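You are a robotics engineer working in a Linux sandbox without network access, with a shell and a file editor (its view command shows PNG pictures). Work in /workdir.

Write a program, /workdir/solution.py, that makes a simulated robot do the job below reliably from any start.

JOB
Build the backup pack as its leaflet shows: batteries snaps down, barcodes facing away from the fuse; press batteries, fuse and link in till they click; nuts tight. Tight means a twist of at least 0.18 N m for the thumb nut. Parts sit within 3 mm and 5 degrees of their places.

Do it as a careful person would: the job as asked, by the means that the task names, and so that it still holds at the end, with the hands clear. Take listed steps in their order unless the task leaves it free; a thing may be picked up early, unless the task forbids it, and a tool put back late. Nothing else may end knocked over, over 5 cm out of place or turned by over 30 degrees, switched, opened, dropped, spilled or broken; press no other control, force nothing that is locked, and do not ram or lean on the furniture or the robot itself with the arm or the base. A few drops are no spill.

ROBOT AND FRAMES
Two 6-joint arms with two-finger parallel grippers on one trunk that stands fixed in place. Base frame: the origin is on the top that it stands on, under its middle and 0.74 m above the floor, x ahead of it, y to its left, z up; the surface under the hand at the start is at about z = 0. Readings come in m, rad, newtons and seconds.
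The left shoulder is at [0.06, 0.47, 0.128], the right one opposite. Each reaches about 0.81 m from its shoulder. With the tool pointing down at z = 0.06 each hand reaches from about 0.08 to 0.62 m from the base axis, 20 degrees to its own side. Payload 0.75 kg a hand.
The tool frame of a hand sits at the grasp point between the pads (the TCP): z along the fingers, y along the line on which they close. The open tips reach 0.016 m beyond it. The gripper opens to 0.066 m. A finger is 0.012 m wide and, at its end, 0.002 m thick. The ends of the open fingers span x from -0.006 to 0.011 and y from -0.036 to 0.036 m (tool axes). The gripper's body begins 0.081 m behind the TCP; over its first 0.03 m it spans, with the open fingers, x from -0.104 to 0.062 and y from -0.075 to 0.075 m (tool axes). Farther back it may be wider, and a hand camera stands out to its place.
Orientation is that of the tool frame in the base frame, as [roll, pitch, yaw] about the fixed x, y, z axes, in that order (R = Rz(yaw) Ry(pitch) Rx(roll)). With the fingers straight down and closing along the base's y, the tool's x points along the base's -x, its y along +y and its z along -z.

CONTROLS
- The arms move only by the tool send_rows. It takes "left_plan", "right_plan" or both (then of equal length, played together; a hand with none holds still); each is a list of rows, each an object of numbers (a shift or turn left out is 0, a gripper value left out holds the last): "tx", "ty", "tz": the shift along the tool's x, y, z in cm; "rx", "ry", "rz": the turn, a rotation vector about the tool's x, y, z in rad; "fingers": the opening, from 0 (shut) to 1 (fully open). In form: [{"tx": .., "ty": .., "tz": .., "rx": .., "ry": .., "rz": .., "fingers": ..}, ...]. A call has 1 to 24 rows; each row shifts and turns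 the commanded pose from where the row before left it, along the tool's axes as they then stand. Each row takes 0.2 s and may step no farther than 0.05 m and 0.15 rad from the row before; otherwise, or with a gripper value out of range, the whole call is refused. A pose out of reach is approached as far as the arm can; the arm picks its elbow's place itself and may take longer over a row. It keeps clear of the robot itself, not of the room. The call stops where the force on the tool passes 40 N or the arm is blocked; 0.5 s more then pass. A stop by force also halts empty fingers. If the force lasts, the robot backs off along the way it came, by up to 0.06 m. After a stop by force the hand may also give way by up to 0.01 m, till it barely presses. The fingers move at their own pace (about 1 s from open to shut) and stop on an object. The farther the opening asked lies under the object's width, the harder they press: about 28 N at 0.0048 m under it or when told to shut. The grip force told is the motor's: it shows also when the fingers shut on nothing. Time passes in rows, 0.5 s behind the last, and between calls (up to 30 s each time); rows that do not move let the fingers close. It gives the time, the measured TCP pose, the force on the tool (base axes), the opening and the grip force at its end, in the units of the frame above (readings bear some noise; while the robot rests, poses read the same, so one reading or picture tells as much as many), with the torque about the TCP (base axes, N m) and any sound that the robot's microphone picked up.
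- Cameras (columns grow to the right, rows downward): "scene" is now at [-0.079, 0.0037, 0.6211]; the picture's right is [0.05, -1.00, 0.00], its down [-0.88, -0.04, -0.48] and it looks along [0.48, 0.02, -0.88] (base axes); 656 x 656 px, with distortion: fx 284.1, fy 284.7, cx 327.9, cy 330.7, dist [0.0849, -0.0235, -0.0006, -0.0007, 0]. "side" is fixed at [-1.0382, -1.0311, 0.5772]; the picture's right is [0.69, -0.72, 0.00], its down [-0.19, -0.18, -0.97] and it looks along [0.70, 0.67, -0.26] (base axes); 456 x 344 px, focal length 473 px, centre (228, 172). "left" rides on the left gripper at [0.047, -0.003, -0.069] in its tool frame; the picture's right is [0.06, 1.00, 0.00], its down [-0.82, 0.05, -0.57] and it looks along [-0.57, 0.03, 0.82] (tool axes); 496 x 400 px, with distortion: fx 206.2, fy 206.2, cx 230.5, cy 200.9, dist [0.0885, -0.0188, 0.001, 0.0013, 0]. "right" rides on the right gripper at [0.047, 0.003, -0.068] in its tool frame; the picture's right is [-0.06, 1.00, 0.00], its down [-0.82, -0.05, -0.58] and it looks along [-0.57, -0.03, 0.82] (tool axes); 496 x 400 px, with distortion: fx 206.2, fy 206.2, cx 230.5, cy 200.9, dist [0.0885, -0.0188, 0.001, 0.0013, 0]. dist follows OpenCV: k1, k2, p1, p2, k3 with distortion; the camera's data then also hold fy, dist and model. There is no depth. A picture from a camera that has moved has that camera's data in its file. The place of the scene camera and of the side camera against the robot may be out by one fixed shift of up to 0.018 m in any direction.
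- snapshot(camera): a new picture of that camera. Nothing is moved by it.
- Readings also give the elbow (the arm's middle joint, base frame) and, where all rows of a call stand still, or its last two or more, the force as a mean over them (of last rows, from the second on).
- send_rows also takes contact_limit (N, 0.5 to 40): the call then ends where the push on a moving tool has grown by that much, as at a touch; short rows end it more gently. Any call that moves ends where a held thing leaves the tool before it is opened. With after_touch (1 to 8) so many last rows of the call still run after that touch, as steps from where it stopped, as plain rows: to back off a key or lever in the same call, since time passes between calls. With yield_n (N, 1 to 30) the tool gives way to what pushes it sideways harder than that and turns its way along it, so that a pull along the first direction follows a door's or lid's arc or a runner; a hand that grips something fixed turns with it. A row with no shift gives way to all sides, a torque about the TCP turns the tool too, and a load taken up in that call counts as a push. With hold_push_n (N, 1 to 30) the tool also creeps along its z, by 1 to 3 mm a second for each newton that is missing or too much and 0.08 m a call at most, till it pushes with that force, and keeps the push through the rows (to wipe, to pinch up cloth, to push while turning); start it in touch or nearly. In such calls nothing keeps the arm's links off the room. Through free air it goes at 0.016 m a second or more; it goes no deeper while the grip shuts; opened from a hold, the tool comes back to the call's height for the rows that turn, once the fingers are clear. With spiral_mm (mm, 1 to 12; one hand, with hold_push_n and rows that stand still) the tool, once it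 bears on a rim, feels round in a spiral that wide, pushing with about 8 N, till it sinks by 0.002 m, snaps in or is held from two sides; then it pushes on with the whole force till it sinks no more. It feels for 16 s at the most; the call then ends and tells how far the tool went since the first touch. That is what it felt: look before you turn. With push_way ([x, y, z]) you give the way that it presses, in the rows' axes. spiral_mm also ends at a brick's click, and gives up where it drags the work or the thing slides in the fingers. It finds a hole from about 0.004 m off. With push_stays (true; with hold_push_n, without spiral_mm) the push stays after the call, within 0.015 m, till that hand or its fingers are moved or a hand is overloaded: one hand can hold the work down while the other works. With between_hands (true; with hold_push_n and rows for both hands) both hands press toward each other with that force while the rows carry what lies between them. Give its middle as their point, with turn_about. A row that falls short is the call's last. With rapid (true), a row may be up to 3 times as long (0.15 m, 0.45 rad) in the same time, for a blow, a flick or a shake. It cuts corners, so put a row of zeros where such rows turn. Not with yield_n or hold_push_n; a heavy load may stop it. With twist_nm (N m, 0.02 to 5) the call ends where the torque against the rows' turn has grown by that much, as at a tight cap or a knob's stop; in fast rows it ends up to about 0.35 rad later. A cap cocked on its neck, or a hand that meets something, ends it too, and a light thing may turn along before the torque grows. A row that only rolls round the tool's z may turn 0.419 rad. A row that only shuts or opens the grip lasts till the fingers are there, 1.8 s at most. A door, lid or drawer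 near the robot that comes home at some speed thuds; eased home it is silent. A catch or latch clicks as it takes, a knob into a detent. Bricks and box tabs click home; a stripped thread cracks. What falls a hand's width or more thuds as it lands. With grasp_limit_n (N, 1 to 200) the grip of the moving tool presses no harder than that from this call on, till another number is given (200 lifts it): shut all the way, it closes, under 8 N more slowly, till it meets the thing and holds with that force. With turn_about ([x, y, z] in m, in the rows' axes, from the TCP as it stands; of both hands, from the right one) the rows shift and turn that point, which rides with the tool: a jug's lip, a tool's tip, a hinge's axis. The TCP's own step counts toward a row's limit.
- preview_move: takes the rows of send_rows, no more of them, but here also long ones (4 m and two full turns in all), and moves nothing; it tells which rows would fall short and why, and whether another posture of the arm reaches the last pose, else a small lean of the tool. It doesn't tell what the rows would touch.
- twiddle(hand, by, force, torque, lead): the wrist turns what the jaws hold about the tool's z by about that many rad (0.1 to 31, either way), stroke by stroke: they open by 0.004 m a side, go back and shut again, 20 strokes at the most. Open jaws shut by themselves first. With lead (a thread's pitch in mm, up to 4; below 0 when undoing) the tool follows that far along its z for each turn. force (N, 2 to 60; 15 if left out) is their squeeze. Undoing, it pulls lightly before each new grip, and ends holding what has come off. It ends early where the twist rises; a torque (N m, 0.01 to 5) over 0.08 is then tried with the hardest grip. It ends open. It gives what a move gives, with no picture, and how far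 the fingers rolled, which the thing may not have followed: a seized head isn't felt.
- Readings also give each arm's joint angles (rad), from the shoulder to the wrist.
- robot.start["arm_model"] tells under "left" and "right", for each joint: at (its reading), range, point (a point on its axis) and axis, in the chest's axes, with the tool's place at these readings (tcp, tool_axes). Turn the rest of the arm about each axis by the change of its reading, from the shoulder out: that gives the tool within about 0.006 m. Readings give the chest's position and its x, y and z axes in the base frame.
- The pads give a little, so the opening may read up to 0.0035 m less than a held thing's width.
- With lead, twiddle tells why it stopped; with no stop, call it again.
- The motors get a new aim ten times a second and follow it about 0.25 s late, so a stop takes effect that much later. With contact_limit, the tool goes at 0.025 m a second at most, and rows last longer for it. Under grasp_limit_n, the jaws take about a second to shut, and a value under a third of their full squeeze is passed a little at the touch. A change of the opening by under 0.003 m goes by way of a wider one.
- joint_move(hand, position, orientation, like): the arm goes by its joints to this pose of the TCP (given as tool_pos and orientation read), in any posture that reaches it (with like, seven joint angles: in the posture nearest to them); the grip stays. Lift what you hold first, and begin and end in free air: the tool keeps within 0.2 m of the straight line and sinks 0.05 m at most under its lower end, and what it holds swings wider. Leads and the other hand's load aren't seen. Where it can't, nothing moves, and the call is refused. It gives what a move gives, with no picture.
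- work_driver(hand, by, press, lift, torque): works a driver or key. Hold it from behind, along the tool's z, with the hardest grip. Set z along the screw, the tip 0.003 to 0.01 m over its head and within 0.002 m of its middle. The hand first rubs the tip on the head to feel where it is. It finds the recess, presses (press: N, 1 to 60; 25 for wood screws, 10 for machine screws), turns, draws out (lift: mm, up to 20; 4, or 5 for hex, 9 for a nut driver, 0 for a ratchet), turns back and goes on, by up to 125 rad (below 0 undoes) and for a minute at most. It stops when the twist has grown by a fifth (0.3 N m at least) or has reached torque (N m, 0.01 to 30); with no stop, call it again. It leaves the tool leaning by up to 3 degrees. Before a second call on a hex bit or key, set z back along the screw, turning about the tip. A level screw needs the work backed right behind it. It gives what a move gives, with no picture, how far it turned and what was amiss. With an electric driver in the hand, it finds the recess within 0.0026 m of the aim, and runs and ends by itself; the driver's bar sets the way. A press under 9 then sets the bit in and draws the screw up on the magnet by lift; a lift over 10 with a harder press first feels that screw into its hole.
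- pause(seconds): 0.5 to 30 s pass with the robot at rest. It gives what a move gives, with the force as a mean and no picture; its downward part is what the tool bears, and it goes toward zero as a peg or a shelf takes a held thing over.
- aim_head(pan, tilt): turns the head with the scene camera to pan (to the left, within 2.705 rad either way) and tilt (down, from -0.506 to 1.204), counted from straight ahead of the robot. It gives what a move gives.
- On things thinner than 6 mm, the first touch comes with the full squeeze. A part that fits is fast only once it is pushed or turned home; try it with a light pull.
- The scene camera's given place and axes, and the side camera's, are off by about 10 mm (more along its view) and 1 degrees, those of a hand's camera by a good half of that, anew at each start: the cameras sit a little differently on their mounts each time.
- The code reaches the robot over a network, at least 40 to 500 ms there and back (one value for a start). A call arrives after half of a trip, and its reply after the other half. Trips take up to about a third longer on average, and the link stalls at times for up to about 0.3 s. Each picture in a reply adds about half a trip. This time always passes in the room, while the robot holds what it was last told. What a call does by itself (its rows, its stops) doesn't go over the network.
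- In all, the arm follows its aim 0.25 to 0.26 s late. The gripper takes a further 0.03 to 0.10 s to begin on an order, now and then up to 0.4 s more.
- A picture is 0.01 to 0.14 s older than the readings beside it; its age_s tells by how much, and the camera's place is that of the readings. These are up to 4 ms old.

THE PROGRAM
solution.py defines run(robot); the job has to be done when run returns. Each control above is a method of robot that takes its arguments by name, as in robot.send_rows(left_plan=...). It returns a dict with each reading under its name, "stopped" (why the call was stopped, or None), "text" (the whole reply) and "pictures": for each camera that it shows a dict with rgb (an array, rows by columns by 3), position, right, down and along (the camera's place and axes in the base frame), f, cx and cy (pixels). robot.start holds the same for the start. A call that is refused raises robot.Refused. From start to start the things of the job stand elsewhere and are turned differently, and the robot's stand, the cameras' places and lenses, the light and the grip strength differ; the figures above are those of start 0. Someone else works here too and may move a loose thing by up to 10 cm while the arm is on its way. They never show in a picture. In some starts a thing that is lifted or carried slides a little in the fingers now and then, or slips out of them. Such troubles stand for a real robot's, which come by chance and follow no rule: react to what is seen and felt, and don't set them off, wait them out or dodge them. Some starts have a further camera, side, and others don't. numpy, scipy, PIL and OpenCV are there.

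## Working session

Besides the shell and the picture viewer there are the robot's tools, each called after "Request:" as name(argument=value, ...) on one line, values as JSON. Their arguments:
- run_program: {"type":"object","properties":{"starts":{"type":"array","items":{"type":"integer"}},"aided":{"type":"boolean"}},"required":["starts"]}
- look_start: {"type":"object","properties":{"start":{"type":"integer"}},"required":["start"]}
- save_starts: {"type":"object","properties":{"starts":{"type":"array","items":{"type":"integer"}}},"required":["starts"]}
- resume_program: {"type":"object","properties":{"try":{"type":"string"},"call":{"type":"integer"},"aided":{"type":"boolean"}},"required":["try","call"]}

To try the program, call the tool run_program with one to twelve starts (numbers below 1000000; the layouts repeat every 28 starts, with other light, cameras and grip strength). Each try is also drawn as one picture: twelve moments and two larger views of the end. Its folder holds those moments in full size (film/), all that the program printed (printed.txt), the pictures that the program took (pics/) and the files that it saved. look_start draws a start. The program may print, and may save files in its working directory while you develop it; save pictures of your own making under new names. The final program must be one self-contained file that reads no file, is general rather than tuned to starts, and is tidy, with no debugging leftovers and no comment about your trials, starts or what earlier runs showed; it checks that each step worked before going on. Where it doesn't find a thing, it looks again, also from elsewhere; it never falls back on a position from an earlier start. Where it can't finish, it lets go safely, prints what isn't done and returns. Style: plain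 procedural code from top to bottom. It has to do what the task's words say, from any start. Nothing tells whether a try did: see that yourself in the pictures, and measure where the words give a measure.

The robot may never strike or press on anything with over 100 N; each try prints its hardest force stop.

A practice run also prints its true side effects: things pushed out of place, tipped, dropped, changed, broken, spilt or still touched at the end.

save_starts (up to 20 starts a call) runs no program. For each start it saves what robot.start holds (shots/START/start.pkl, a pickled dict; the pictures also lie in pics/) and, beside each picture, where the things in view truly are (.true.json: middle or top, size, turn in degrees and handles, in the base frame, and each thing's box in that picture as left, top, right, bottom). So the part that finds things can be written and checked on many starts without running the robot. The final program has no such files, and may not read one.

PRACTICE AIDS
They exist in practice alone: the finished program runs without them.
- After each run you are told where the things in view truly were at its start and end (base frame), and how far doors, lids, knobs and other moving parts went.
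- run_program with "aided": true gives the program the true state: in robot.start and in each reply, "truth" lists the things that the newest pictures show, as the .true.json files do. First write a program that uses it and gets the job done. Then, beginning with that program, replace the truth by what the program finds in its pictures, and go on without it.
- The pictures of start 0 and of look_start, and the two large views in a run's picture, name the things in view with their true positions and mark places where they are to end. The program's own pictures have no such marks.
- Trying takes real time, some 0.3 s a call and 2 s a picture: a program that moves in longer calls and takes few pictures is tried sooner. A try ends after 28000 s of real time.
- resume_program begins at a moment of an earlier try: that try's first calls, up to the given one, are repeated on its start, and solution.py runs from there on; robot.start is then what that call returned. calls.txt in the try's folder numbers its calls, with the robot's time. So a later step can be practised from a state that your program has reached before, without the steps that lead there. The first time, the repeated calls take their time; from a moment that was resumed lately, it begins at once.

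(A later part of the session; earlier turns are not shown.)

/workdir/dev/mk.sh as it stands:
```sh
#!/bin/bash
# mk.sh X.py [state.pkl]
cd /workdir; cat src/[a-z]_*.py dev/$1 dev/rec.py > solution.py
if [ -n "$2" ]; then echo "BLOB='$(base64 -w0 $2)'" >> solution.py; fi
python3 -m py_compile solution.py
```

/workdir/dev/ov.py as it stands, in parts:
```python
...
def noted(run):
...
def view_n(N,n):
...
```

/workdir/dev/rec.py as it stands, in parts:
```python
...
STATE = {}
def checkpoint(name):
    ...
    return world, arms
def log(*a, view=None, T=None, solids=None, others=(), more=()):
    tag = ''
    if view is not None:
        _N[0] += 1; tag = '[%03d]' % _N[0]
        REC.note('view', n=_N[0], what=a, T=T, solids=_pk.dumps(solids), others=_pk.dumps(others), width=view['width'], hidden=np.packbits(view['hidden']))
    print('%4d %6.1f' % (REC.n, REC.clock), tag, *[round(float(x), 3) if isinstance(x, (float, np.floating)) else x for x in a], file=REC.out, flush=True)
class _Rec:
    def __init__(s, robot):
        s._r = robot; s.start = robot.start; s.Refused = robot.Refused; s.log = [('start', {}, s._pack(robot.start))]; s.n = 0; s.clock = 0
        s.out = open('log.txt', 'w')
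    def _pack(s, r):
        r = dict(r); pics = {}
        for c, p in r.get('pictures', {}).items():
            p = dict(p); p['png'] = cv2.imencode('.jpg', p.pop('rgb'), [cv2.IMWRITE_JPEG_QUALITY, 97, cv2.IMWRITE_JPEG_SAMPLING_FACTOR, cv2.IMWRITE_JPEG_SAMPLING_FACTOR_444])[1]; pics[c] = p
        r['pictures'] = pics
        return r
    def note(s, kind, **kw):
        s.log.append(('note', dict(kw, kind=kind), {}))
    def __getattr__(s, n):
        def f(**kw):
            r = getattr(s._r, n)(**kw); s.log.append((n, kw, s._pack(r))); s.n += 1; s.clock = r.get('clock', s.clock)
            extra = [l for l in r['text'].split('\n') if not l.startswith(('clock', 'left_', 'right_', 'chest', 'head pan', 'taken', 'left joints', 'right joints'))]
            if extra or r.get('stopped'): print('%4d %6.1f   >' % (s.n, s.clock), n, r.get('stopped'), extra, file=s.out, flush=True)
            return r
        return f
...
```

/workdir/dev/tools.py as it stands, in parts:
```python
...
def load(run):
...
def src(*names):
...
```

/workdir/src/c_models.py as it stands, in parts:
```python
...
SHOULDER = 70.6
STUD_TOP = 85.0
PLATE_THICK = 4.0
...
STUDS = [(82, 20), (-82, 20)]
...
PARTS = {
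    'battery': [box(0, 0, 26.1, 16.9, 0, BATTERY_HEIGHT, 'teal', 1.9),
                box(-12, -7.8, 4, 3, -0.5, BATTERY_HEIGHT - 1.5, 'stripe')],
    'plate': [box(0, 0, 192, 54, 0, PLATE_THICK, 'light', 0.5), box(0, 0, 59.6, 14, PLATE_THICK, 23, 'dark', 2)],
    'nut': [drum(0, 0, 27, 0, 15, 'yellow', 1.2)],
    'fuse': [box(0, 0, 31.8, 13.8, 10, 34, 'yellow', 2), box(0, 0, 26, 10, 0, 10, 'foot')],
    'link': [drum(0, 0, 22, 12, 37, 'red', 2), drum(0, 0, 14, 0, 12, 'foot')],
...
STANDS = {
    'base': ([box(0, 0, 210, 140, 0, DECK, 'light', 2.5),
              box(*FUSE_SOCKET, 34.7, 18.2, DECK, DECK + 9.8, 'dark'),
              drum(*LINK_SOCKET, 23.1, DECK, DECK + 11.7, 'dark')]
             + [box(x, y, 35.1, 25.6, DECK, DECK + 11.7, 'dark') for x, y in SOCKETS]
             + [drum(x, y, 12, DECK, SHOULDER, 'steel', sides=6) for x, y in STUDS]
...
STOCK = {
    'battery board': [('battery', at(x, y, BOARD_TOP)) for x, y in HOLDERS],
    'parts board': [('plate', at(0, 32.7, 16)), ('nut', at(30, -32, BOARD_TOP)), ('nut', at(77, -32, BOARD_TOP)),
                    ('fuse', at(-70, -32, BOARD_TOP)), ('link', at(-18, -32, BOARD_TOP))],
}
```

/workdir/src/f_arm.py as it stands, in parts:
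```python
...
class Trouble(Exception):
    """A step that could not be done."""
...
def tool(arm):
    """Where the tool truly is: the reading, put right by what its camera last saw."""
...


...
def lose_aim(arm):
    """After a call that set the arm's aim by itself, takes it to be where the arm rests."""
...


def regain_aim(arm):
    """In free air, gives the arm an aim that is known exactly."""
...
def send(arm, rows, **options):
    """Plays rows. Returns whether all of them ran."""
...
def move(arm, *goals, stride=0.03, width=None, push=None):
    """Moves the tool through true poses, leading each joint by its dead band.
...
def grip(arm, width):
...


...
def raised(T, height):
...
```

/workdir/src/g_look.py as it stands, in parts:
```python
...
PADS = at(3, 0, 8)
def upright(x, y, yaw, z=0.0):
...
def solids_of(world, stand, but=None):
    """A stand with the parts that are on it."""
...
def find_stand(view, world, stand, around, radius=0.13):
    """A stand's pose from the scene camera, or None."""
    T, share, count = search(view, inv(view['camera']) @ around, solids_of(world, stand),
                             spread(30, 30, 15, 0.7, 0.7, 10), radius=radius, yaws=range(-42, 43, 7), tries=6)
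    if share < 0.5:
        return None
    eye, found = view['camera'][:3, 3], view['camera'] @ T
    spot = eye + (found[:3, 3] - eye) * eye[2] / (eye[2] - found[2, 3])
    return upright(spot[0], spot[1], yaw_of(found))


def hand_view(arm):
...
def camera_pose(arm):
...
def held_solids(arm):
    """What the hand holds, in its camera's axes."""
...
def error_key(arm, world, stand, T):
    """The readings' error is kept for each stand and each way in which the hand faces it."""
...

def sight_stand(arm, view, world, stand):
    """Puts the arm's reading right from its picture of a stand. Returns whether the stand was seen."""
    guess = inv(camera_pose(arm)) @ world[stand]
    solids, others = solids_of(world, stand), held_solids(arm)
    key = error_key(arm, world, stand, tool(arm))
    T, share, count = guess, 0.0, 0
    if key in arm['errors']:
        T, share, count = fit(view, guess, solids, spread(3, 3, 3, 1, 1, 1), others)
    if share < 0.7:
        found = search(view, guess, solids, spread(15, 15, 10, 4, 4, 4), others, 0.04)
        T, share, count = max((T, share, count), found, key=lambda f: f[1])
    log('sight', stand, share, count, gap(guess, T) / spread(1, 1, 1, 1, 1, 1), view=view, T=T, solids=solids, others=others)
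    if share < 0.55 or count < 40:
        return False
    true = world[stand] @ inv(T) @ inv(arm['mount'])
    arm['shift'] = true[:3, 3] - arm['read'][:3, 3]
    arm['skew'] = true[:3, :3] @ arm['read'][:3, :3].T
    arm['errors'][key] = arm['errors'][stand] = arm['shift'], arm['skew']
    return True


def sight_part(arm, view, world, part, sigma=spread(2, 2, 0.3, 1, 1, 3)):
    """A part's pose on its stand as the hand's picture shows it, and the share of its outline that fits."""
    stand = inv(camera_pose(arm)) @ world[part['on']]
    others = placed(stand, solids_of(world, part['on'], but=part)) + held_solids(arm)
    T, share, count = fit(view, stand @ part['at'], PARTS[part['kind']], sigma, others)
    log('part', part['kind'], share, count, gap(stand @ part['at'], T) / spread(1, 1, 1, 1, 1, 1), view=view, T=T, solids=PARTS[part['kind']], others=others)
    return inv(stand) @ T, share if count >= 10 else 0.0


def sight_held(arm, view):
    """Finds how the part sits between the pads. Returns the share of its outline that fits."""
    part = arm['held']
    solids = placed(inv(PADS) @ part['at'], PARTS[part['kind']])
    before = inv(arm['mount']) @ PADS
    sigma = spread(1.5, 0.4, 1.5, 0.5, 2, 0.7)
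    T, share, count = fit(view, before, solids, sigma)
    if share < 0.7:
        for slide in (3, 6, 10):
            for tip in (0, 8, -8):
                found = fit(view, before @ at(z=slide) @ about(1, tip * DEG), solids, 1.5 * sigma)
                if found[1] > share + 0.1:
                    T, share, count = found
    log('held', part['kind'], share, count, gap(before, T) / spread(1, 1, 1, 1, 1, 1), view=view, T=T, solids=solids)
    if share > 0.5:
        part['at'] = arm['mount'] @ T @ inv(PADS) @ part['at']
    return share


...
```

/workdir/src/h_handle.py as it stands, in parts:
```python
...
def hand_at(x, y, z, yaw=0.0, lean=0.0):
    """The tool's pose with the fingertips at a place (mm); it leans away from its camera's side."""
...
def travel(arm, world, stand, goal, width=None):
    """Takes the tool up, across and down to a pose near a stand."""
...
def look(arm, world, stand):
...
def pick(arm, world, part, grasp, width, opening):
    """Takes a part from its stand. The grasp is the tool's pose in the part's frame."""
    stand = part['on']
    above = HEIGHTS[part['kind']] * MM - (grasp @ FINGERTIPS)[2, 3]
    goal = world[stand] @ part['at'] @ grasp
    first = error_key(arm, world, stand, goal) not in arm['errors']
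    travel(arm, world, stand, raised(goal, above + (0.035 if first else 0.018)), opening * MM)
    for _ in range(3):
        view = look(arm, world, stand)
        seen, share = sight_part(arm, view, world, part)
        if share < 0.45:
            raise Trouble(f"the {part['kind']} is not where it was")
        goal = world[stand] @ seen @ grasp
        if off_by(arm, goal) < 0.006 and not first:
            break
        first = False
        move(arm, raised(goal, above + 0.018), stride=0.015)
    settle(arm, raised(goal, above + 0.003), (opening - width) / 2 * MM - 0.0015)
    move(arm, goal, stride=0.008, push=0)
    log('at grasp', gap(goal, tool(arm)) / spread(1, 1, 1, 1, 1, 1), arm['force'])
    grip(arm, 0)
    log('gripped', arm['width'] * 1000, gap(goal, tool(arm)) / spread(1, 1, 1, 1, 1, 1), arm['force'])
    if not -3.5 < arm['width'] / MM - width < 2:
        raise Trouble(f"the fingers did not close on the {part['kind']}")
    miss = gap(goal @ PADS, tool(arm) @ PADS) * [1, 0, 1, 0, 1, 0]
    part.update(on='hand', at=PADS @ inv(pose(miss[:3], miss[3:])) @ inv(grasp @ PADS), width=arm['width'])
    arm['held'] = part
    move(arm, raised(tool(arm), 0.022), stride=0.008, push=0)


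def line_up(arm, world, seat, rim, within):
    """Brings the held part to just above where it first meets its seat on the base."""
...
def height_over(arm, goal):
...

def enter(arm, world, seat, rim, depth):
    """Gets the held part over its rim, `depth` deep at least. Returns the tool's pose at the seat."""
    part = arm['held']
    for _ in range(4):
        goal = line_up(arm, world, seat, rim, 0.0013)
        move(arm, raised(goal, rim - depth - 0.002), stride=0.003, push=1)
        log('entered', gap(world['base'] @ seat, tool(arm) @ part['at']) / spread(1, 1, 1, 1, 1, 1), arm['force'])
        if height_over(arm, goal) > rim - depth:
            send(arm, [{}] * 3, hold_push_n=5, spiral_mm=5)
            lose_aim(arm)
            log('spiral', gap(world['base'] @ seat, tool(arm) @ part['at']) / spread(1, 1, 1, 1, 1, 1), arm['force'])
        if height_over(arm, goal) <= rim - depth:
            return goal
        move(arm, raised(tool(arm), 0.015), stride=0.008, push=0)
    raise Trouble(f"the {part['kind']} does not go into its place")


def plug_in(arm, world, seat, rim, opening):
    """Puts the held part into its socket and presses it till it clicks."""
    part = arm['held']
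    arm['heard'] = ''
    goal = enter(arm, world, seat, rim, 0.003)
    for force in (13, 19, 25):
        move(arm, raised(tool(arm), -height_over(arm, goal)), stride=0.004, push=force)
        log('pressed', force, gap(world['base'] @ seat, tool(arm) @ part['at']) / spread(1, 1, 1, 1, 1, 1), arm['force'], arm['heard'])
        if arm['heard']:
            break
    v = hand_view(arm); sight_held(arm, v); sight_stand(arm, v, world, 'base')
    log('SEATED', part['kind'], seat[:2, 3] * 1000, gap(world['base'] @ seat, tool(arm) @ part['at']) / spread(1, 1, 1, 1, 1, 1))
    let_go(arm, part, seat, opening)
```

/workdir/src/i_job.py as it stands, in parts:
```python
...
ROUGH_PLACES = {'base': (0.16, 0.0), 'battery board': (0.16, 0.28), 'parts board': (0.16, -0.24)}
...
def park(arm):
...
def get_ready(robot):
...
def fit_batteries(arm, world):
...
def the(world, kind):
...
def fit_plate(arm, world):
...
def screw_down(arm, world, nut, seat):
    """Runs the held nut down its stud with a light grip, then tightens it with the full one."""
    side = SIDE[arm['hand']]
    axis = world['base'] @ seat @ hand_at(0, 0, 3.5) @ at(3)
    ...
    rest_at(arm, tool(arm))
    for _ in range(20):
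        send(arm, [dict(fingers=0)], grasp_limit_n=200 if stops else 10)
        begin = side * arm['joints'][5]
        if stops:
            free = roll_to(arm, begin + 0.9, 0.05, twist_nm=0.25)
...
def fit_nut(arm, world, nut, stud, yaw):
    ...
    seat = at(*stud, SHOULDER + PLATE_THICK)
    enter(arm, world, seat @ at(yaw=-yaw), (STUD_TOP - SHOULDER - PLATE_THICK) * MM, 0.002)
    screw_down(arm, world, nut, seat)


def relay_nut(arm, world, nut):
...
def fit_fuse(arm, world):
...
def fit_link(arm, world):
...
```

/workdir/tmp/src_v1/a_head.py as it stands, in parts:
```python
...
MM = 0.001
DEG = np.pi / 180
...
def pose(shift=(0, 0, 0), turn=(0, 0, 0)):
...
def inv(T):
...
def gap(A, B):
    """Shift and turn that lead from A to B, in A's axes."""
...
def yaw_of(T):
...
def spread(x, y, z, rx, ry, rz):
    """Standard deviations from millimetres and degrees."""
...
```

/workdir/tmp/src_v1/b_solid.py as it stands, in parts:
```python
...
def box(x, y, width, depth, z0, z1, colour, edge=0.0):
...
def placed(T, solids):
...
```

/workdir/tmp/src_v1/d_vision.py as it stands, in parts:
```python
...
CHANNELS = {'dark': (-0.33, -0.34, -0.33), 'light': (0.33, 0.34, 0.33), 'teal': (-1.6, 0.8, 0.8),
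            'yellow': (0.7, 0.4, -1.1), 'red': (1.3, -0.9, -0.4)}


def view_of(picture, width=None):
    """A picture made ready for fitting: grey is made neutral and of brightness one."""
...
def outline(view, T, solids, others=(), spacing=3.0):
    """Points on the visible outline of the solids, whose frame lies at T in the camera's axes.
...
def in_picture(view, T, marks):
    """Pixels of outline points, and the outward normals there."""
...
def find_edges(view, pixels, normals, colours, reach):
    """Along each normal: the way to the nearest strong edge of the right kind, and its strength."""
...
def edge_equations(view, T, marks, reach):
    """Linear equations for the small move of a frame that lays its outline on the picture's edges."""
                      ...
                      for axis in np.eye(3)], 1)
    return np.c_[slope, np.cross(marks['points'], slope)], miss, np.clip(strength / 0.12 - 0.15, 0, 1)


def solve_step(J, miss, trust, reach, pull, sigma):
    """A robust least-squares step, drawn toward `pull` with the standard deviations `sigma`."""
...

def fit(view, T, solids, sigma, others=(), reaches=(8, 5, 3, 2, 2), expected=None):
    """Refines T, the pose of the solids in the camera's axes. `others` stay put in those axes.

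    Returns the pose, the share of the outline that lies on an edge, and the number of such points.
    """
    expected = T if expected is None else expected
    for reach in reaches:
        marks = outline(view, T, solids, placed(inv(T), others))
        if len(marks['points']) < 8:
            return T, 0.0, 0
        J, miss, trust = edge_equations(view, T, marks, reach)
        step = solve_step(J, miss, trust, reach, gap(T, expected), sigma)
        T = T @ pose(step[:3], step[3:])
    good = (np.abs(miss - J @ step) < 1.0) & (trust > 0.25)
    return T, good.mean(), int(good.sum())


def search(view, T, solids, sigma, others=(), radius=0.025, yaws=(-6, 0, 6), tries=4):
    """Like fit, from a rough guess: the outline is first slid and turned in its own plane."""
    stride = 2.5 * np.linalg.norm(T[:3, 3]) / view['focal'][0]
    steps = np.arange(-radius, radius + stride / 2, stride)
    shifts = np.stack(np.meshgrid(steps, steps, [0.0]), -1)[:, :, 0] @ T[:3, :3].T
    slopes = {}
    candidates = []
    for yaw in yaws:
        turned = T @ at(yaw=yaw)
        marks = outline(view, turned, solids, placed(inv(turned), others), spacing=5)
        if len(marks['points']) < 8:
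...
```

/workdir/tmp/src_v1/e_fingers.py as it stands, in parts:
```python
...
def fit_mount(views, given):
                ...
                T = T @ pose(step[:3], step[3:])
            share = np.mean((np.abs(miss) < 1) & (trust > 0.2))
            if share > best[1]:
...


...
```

View /workdir/tmp/m.png

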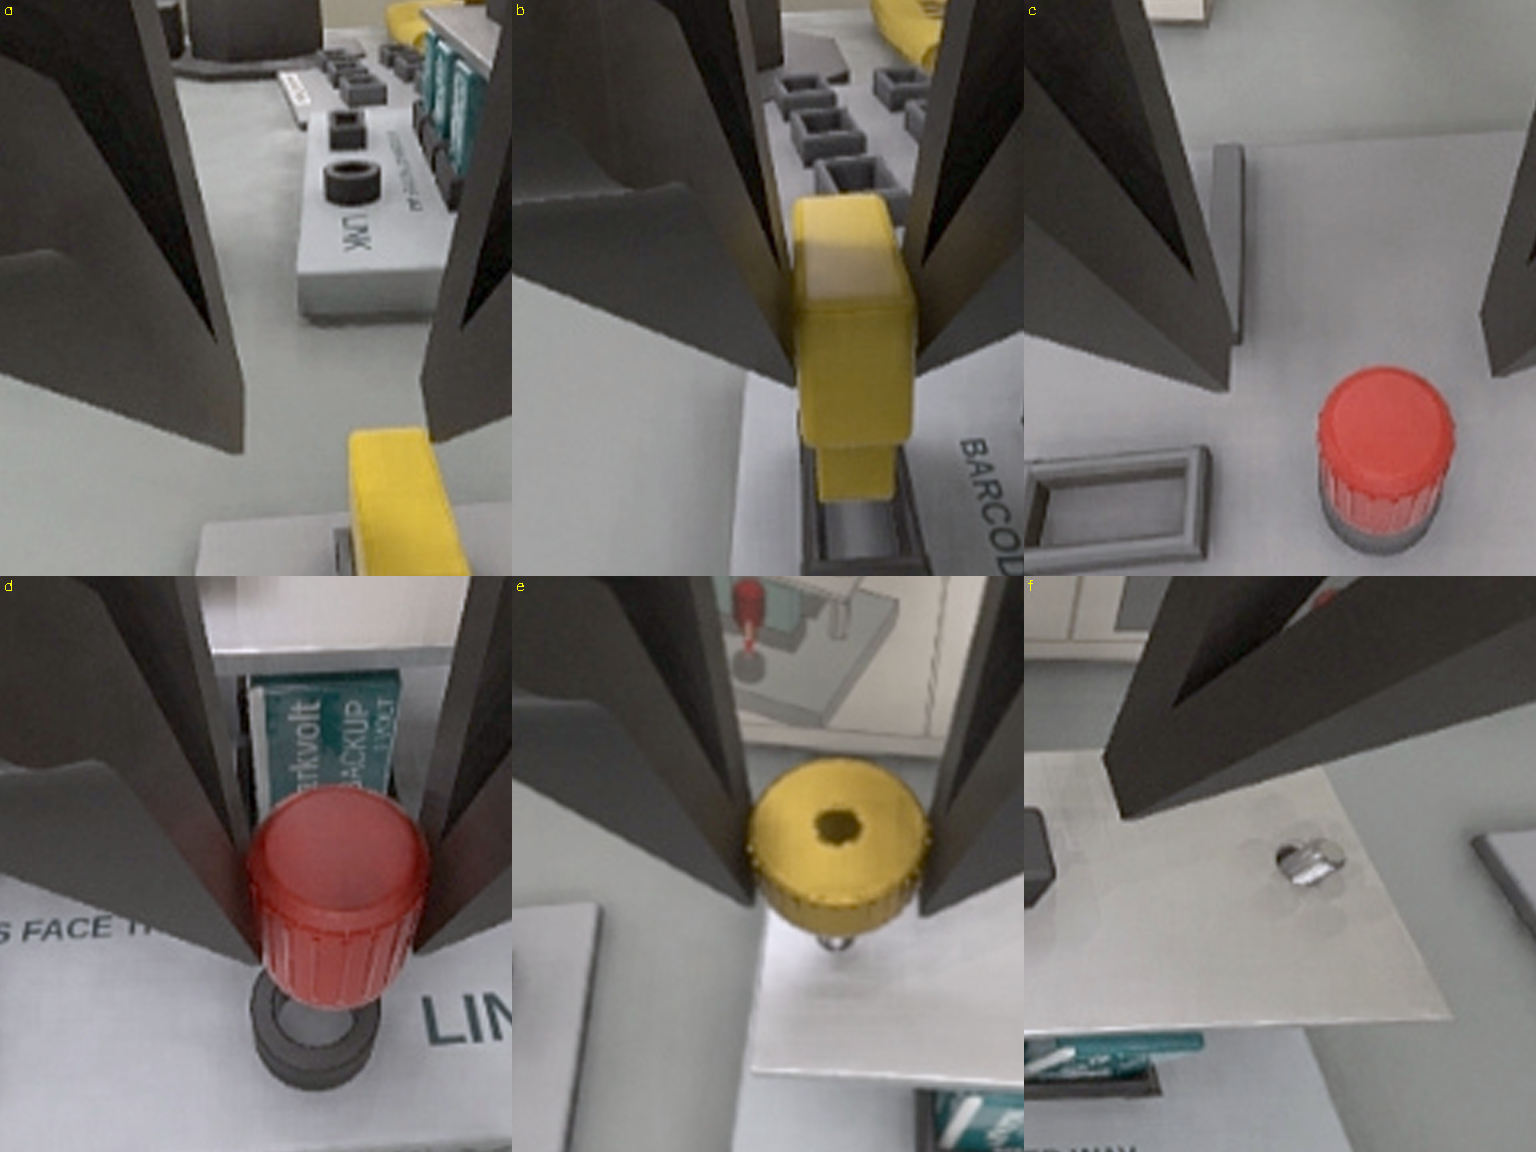

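```bash
cd /workdir; grep -n "def bundle" -A32 dev/prep.py; python3 - <<'E'
import sys,time; sys.path.insert(0,'dev')
from ov import *
import collections
D=collections.defaultdict(list); tt=[]
for run in ('15_4','15_11','16_11','19_11'):
    N=noted(run)
    for n in N:
        w=N[n][1]['what']
        if w[0]=='part': continue
        v,T,so,ot=view_n(N,n)
        t=time.time(); m=outline(v,T,so,placed(inv(T),ot)); t1=time.time()
        if len(m['points'])<5: continue
        px,nn=in_picture(v,T,m); miss,st=find_edges(v,px,nn,m['colour'],2); tt.append((t1-t,time.time()-t1))
        for c in set(m['colour']): D[w[0],w[1],c]+=list(np.c_[st,miss][m['colour']==c])
for k in sorted(D):
    a=np.array(D[k]); print(k,len(a),np.percentile(a[:,0],[10,25,50,75,90]).round(2),'miss',np.median(a[a[:,0]>0.1,1]).round(2))
print(np.mean(tt,0))
E
```

```text
18:def bundle(views,model,P,free,iters=6,reach=(6,4,3,2,2,2),sig=spread(20,20,20,6,6,6),psig=3):
19-    P0=dict(P)
20-    def pts(sol,m,T):
21-        allp=[s['points'] for s in sol];off=np.r_[0,np.cumsum([len(a) for a in allp])];allp=np.concatenate(allp);e=np.array([s['edge'] for s in sol])
22-        a=allp[off[m['owner']]+m['ends'][:,0]];b=allp[off[m['owner']]+m['ends'][:,1]]
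23-        return a+m['share'][:,None]*(b-a)+e[m['owner']][:,None]*m['out']
24-    for it,rc in enumerate(reach):
25-        sol=model(P);dsol=[model(dict(P,**{k:P[k]+0.01})) for k in free];n=len(free);A=np.zeros((n,n));b=np.zeros(n);Q=[]
26-        for v in views:
27-            v['T'],q,c=fit(v,v['T'],sol,sig,reaches=(rc,rc),others=v.get('others',()));Q.append(q);T=v['T']
28-            m=outline(v,T,sol,placed(inv(T),v.get('others',())))
29-            if len(m['points'])<10:continue
30-            J,mi,tr=edge_equations(v,T,m,rc);px,nn=in_picture(v,T,m)
31-            JP=np.stack([np.sum((project(v,carry(T,pts(d,m,T)))-px)*nn,1)/0.01 for d in dsol],1)
32-            w=tr/(1+(mi/(0.35*rc))**2)**2/1.5**2
33-            H=J.T@(J*w[:,None])+np.diag(1/sig**2);B=JP.T@(J*w[:,None]);r=J.T@(w*mi)
34-            A+=JP.T@(JP*w[:,None])-B@np.linalg.solve(H,B.T);b+=JP.T@(w*mi)-B@np.linalg.solve(H,r)
35-        A+=np.eye(n)/psig**2;b+=np.array([P0[k]-P[k] for k in free])/psig**2
36-        d=np.linalg.solve(A,b)
37-        for k,x in zip(free,d):P[k]+=x
38-    print(' '.join(f'{k}={P[k]:.2f}±{s:.2f}' for k,s in zip(free,np.sqrt(np.diag(np.linalg.inv(A))))),'| q',np.round([min(Q),np.mean(Q)],2))
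39-    return P
('held', 'battery', np.str_('teal')) 1253 [0.01 0.13 0.18 0.22 0.27] miss 0.0
('held', 'fuse', np.str_('yellow')) 111 [0.   0.15 0.33 0.44 0.48] miss 0.02
('held', 'link', np.str_('red')) 100 [0.23 0.29 0.33 0.37 0.4 ] miss -0.1
('held', 'nut', np.str_('yellow')) 198 [0.14 0.23 0.27 0.4  0.44] miss -0.04
('held', 'plate', np.str_('dark')) 173 [0.27 0.32 0.4  0.61 0.91] miss 0.04
('held', 'plate', np.str_('light')) 425 [0.16 0.29 0.39 0.53 0.62] miss -0.05
('sight', 'base', np.str_('dark')) 9280 [0.14 0.25 0.38 0.46 0.53] miss -0.02
('sight', 'base', np.str_('light')) 4103 [0.07 0.18 0.27 0.32 0.37] miss -0.06
('sight', 'base', np.str_('teal')) 1699 [0.06 0.09 0.17 0.23 0.29] miss 0.04
('sight', 'base', np.str_('yellow')) 581 [0.   0.   0.32 0.5  0.63] miss -0.2
('sight', 'battery board', np.str_('dark')) 4430 [0.06 0.15 0.25 0.33 0.39] miss -0.08
('sight', 'battery board', np.str_('teal')) 2858 [0.09 0.17 0.3  0.36 0.4 ] miss -0.05
('sight', 'parts board', np.str_('dark')) 533 [0.14 0.22 0.31 0.52 0.68] miss -0.07
('sight', 'parts board', np.str_('light')) 420 [0.35 0.43 0.58 0.76 0.88] miss -0.13
('sight', 'parts board', np.str_('red')) 280 [0.21 0.28 0.39 0.53 0.61] miss 0.02
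('sight', 'parts board', np.str_('yellow')) 562 [0.13 0.29 0.39 0.53 0.62] miss 0.03
[0.0054 0.0008]
```

```bash
cd /workdir; python3 - <<'E'
d=open('src/d_vision.py').read()
d=d.replace('''            'yellow': (0.7, 0.4, -1.1), 'red': (1.3, -0.9, -0.4)}
''','''            'yellow': (0.7, 0.4, -1.1), 'red': (1.3, -0.9, -0.4)}
# The step in that mix that counts as a full edge.
CONTRAST = {'dark': 0.26, 'light': 0.18, 'teal': 0.16, 'yellow': 0.22, 'red': 0.22}
''')
d=d.replace('''    return np.c_[slope, np.cross(marks['points'], slope)], miss, np.clip(strength / 0.12 - 0.15, 0, 1)
''','''    trust = np.clip(strength / [CONTRAST[colour] for colour in marks['colour']] - 0.1, 0, 1)
    return np.c_[slope, np.cross(marks['points'], slope)], miss, trust
''')
i=d.index('def fit(view'); k=d.index('def search(')
d=d[:i]+'''def fit(view, T, solids, sigma, others=(), reaches=(8, 5, 3, 2, 2), expected=None):
    """Refines T, the pose of the solids in the camera's axes. `others` stay put in those axes.

    Blur makes a whole outline look a little larger or smaller; that is fitted along with the pose.
    Returns the pose, the share of the outline that lies on an edge, and the number of such points.
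    """
    expected = T if expected is None else expected
    for reach in reaches:
        marks = outline(view, T, solids, placed(inv(T), others))
        if len(marks['points']) < 8:
            return T, 0.0, 0
        J, miss, trust = edge_equations(view, T, marks, reach)
        J = np.c_[J, np.ones(len(J))]
        step = solve_step(J, miss, trust, reach, np.r_[gap(T, expected), 0], np.r_[sigma, 0.3])
        T = T @ pose(step[:3], step[3:6])
    good = trust / (1 + ((miss - J @ step) / 1.1) ** 4)
    return T, good.mean(), int(good.sum())


def fit_near(view, T, solids, sigma, others=()):
    """Like fit, but from several starts round T, so that it does not settle on the wrong edges."""
    starts = [np.zeros(3)] + [side * axis * 2 * sigma[:3] for axis in np.eye(3) for side in (1, -1)]
    fits = [fit(view, T @ pose(start), solids, sigma, others, expected=T) for start in starts]
    return max(fits, key=lambda f: f[1] - 0.002 * np.sum((gap(T, f[0]) / sigma) ** 2))


'''+d[k:]
d=d.replace("+ 0.03)\n","+ 0.2 * CONTRAST[colour])\n")
open('src/d_vision.py','w').write(d)
e=open('src/e_fingers.py').read()
e=e.replace("(trust > 0.2))","(trust > 0.05))")
open('src/e_fingers.py','w').write(e)
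g=open('src/g_look.py').read()
i=g.index('def sight_stand'); k=g.index('def sight_part')
g=g[:i]+'''def sight_stand(arm, view, world, stand):
    """Puts the arm's reading right from its picture of a stand. Returns whether the stand was seen."""
    pivot = world[stand].copy()
    pivot[:3, 3] = tool(arm)[:3, 3]
    guess = inv(camera_pose(arm)) @ pivot
    solids, others = placed(inv(pivot) @ world[stand], solids_of(world, stand)), held_solids(arm)
    key = error_key(arm, world, stand, tool(arm))
    T, share, count = guess, 0.0, 0
    if stand in arm['errors']:
        T, share, count = fit_near(view, guess, solids, spread(2, 2, 1.2, 0.7, 0.7, 0.7), others)
    if share < 0.7:
        found = search(view, guess, solids, spread(15, 15, 8, 3, 3, 4), others, 0.04)
        if found[1] > share + 0.05:
            T, share, count = found
    log('sight', stand, share, count, gap(guess, T) / spread(1, 1, 1, 1, 1, 1), view=view, T=T @ inv(pivot) @ world[stand], solids=solids_of(world, stand), others=others, parts=[(p['kind'], p['at']) for p in world['parts'] if p['on'] == stand])
    if share < 0.45 or count < 35:
        return False
    true = pivot @ inv(T) @ inv(arm['mount'])
    arm['shift'] = true[:3, 3] - arm['read'][:3, 3]
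    arm['skew'] = true[:3, :3] @ arm['read'][:3, :3].T
    arm['errors'][key] = arm['errors'][stand] = arm['shift'], arm['skew']
    return True


'''+g[k:]
g=g.replace("T, share, count = fit(view, stand @ part['at'], PARTS","T, share, count = fit_near(view, stand @ part['at'], PARTS")
g=g.replace('''    sigma = spread(1.5, 0.4, 1.5, 0.5, 2, 0.7)
    T, share, count = fit(view, before, solids, sigma)
    if share < 0.7:''','''    sigma = spread(1, 0.4, 1, 0.5, 2, 0.7)
    T, share, count = fit_near(view, before, solids, sigma)
    if share < 0.6:''')
g=g.replace("view=view, T=T, solids=solids)\n    if share > 0.5","view=view, T=T, solids=solids, parts=[(part['kind'], inv(PADS) @ part['at'])])\n    if share > 0.4")
g=g.replace("if share < 0.5:\n        return None","if share < 0.35:\n        return None")
open('src/g_look.py','w').write(g)
r=open('dev/rec.py').read()
r=r.replace("more=())","parts=())").replace("what=a, T=T,","what=a, T=T, parts=parts,")
open('dev/rec.py','w').write(r)
c=open('src/c_models.py').read()
c=c.replace("box(0, 0, 26, 10, 0, 10, 'foot')","box(0, 0, 27, 11.5, 0, 10, 'yellow')")
open('src/c_models.py','w').write(c)
h=open('src/h_handle.py').read()
h=h.replace("if share < 0.45:","if share < 0.35:")
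i=h.index('def enter'); k=h.index('def plug_in')
h=h[:i]+'''def enter(arm, world, seat, rim, depth):
    """Gets the held part over its rim, `depth` deep at least. Returns the tool's pose at the seat."""
    part = arm['held']
    for attempt in range(6):
        goal = line_up(arm, world, seat, rim, 0.0011)
        move(arm, raised(goal, rim - depth - 0.0035), stride=0.003, push=0.1)
        log('entered', part['kind'], gap(world['base'] @ seat, tool(arm) @ part['at']) / spread(1, 1, 1, 1, 1, 1), arm['force'], truth_of(arm, world, part, seat))
        if height_over(arm, goal) > rim - depth and part['kind'] != 'nut':
            send(arm, [{}] * 3, hold_push_n=5, spiral_mm=5)
            lose_aim(arm)
            log('spiral', gap(world['base'] @ seat, tool(arm) @ part['at']) / spread(1, 1, 1, 1, 1, 1), arm['force'])
        if height_over(arm, goal) <= rim - depth and np.linalg.norm((tool(arm) - goal)[:2, 3]) < 0.0035:
            return goal
        move(arm, raised(tool(arm), rim + 0.008 - height_over(arm, goal)), stride=0.008, push=0)
    raise Trouble(f"the {part['kind']} does not go into its place")


'''+h[k:]
h=h.replace("    if not -3.5 < arm['width']","    log('truth', truth_of(arm, world, part, part['at']))\n    if not -3.5 < arm['width']") if 0 else h
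open('src/h_handle.py','w').write(h)
r=open('dev/rec.py').read()
r=r.replace("class _Rec:","""def truth_of(arm, world, part, seat):
    name = dict(battery='backup battery', plate='clamp plate', nut='thumb nut', fuse='fuse carrier', link='link plug')[part['kind']]
    c = [t for t in arm['reply'].get('truth', []) if t['name'] == name]
    if not c: return ''
    t = min(c, key=lambda t: np.linalg.norm(np.array(t['centre']) - arm['read'][:3, 3]))
    return 'TRUE %s yaw %s tilt %s foot %.1f' % (t['centre'], t['yaw'], t['tilt'], (t['foot_top_z'][0] - seat[2, 3]) * 1000)
class _Rec:""")
open('dev/rec.py','w').write(r)
j=open('src/i_job.py').read()
j=j.replace("        begin = side * arm['joints'][5]\n","        if arm['width'] < 0.022:\n            raise Trouble('the nut is not between the fingers')\n        begin = side * arm['joints'][5]\n")
j=j.replace("    for _ in range(20):\n        send(arm, [dict(fingers=0)]","    for _ in range(16):\n        send(arm, [dict(fingers=0)]")
j=j.replace("(STUD_TOP - SHOULDER - PLATE_THICK) * MM, 0.002)","(STUD_TOP - SHOULDER - PLATE_THICK) * MM, 0.0025)")
open('src/i_job.py','w').write(j)
E
cat > dev/x12.py <<'E'

def survey(robot,world,arm):
    try:
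        log('SURVEY',arm['hand'],arm['width'],[ (t['name'],t['centre'],t['yaw'],t['tilt']) for t in arm['reply'].get('truth',[]) if t['tilt']>3 and 'leaflet' not in t['name']])
        v=hand_view(arm); log('survey0',view=v)
        if arm['held'] and abs(arm['width']-arm['held']['width'])<0.003: return
        arm['held']=None
        here=tool(arm); stand=min(STANDS,key=lambda s:np.linalg.norm((world[s]-here)[:3,3]))
        move(arm,raised(here,0.03),push=0); regain_aim(arm); grip(arm,0.066)
        x,y,z=(inv(world[stand])@here)[:3,3]*1000
        for dx,dy,z,yaw in((0,-10,110,0),(30,-10,110,60),(-30,-10,110,-60)):
            try:
                travel(arm,world,stand,world[stand]@hand_at(x+dx,y+dy,z,yaw)); look(arm,world,stand)
            except Trouble as e: log('survey trouble',e)
        park(arm)
        robot.snapshot(camera='scene'); log('END',[ (t['name'],t['centre'],t['yaw'],t['tilt']) for t in robot.log[-1][2].get('truth',[]) if t.get('tilt',0)>3 and 'leaflet' not in t['name']])
    except Exception as e: log('survey failed',repr(e))

def run(robot):
    world,arms=get_ready(robot); STATE.update(world=world,arms=arms); L,R=arms
    inner,outer=the(world,'nut')
    checkpoint('ready')
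    try:
        arm=L; fit_batteries(L,world); checkpoint('batteries')
        arm=R; fit_plate(R,world); checkpoint('plate')
        relay_nut(R,world,outer); checkpoint('relay')
        fit_nut(R,world,inner,STUDS[0],90); park(R); checkpoint('nut1')
        arm=L; fit_nut(L,world,outer,STUDS[1],0); park(L); checkpoint('nut2')
        arm=R; fit_fuse(R,world); checkpoint('fuse')
        fit_link(R,world); checkpoint('link'); park(R)
        robot.snapshot(camera='scene'); print('ALL DONE')
    except Trouble as e:
        print('TROUBLE',robot.n,e); log('TROUBLE',e); checkpoint('trouble'); survey(robot,world,arm)
E
sed -i "s/if t\['tilt'\]>3 and/if t.get('tilt',0)>3 and/" dev/x12.py
dev/mk.sh x12.py
cat > dev/s2.py <<'E'
import sys,json,time; sys.path.insert(0,'/workdir/dev')
from ov import *
exec(src('f','g','h','i'))
def log(*a,**k): pass
_search=search; S=[]
def search(*a,**k):
    r=_search(*a,**k); S.append(r[1]); return r
for s in range(28):
    st=pickle.load(open(f'/workdir/shots/{s}/start.pkl','rb')); tr={t['name']:t for t in json.load(open(f'/workdir/shots/{s}/pics/000_scene.true.json'))['things']}
    world = dict(parts=[dict(kind=kind, on=stand, at=T) for stand in STOCK for kind, T in STOCK[stand]])
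    view=view_of(st['pictures']['scene']); o=[]
    for (stand,(x,y)),name in zip(ROUGH_PLACES.items(),('backup pack base','battery board','clamp board')):
        T=find_stand(view,world,stand,upright(x,y,-90*DEG)); t=tr.get(name)
        o.append('%.2f'%S[-1]+(' None' if T is None else ' ?' if t is None else ' %4.0f %4.0f %4.1f'%(*((T[:2,3]-t['centre'][:2])*1000),yaw_of(T)/DEG-t['yaw'])))
    print(s,' | '.join(o))
E
python3 dev/s2.py
```

```text
0 0.87    2   12  0.3 | 0.94 ? | 0.91    4    6  0.5
1 0.88  -16    9  0.5 | 0.95 ? | 0.90  -10   13  0.6
2 0.88   -0    6 -0.2 | 0.96 ? | 0.91    1   11 -0.4
3 0.87    5   -6 -0.2 | 0.96    5  -12  0.0 | 0.90    7   -2 -0.4
4 0.88   -0    9  0.3 | 0.95   -1    2 -0.1 | 0.92    3   16  0.8
5 0.88   -6   17  1.2 | 0.95  -11   19  1.0 | 0.91 ?
6 0.86   -2   -0  0.6 | 0.93   -7   -3  1.0 | 0.90    4    1  1.1
7 0.86  -11   -1 -0.2 | 0.92  -10   -4 -0.5 | 0.89  -10    1 -0.1
8 0.86   -9   -3 -0.1 | 0.88 ? | 0.90   -8    3 -0.5
9 0.87   13   10  0.8 | 0.95   10   10  0.7 | 0.91   18    6  0.4
10 0.85   -6   -9  0.1 | 0.88 ? | 0.91   -4   -3  0.3
11 0.87    8   10 -0.3 | 0.88   10    6 -0.0 | 0.94 ?
12 0.88    2   12  0.8 | 0.94   -1    9  0.2 | 0.90 ?
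13 0.88  -11   -8 -1.0 | 0.93   -8  -10 -0.7 | 0.92 ?
14 0.88  -26    6 -0.1 | 0.93 ? | 0.93  -26   11 -0.8
15 0.87   -4    7 -0.6 | 0.82    0    2 -0.9 | 0.89 ?
16 0.86    1   -8  0.2 | 0.94 ? | 0.91    2   -2 -0.1
17 0.88  -11    5  0.5 | 0.95  -14    1  0.3 | 0.91   -7    6  0.7
18 0.87   -1  -10 -0.1 | 0.94   -2   -6 -0.5 | 0.90 ?
19 0.87   -9   -9  0.8 | 0.91  -13   -4  0.9 | 0.89   -6  -13  0.5
20 0.89   -8    4  0.2 | 0.95   -9   -4  0.1 | 0.92 ?
21 0.87    3    5  0.3 | 0.94    6   -3 -0.2 | 0.91    4   12 -0.2
22 0.88   -7   13 -0.4 | 0.95   -5   17 -0.2 | 0.92   -7    9 -0.1
23 0.87  -10    1 -0.9 | 0.89 ? | 0.89  -12   -5 -0.2
24 0.88    2   19  0.0 | 0.93    0   12  0.4 | 0.90    5   27  0.2
25 0.87   -1  -14 -0.3 | 0.86    2  -20 -1.3 | 0.91   -3  -14 -0.7
26 0.88    7  -12 -0.1 | 0.90    7  -23 -0.5 | 0.89 ?
27 0.87   -7   -5  0.7 | 0.85  -10   -8  1.0 | 0.90   -3   -4  0.3
```

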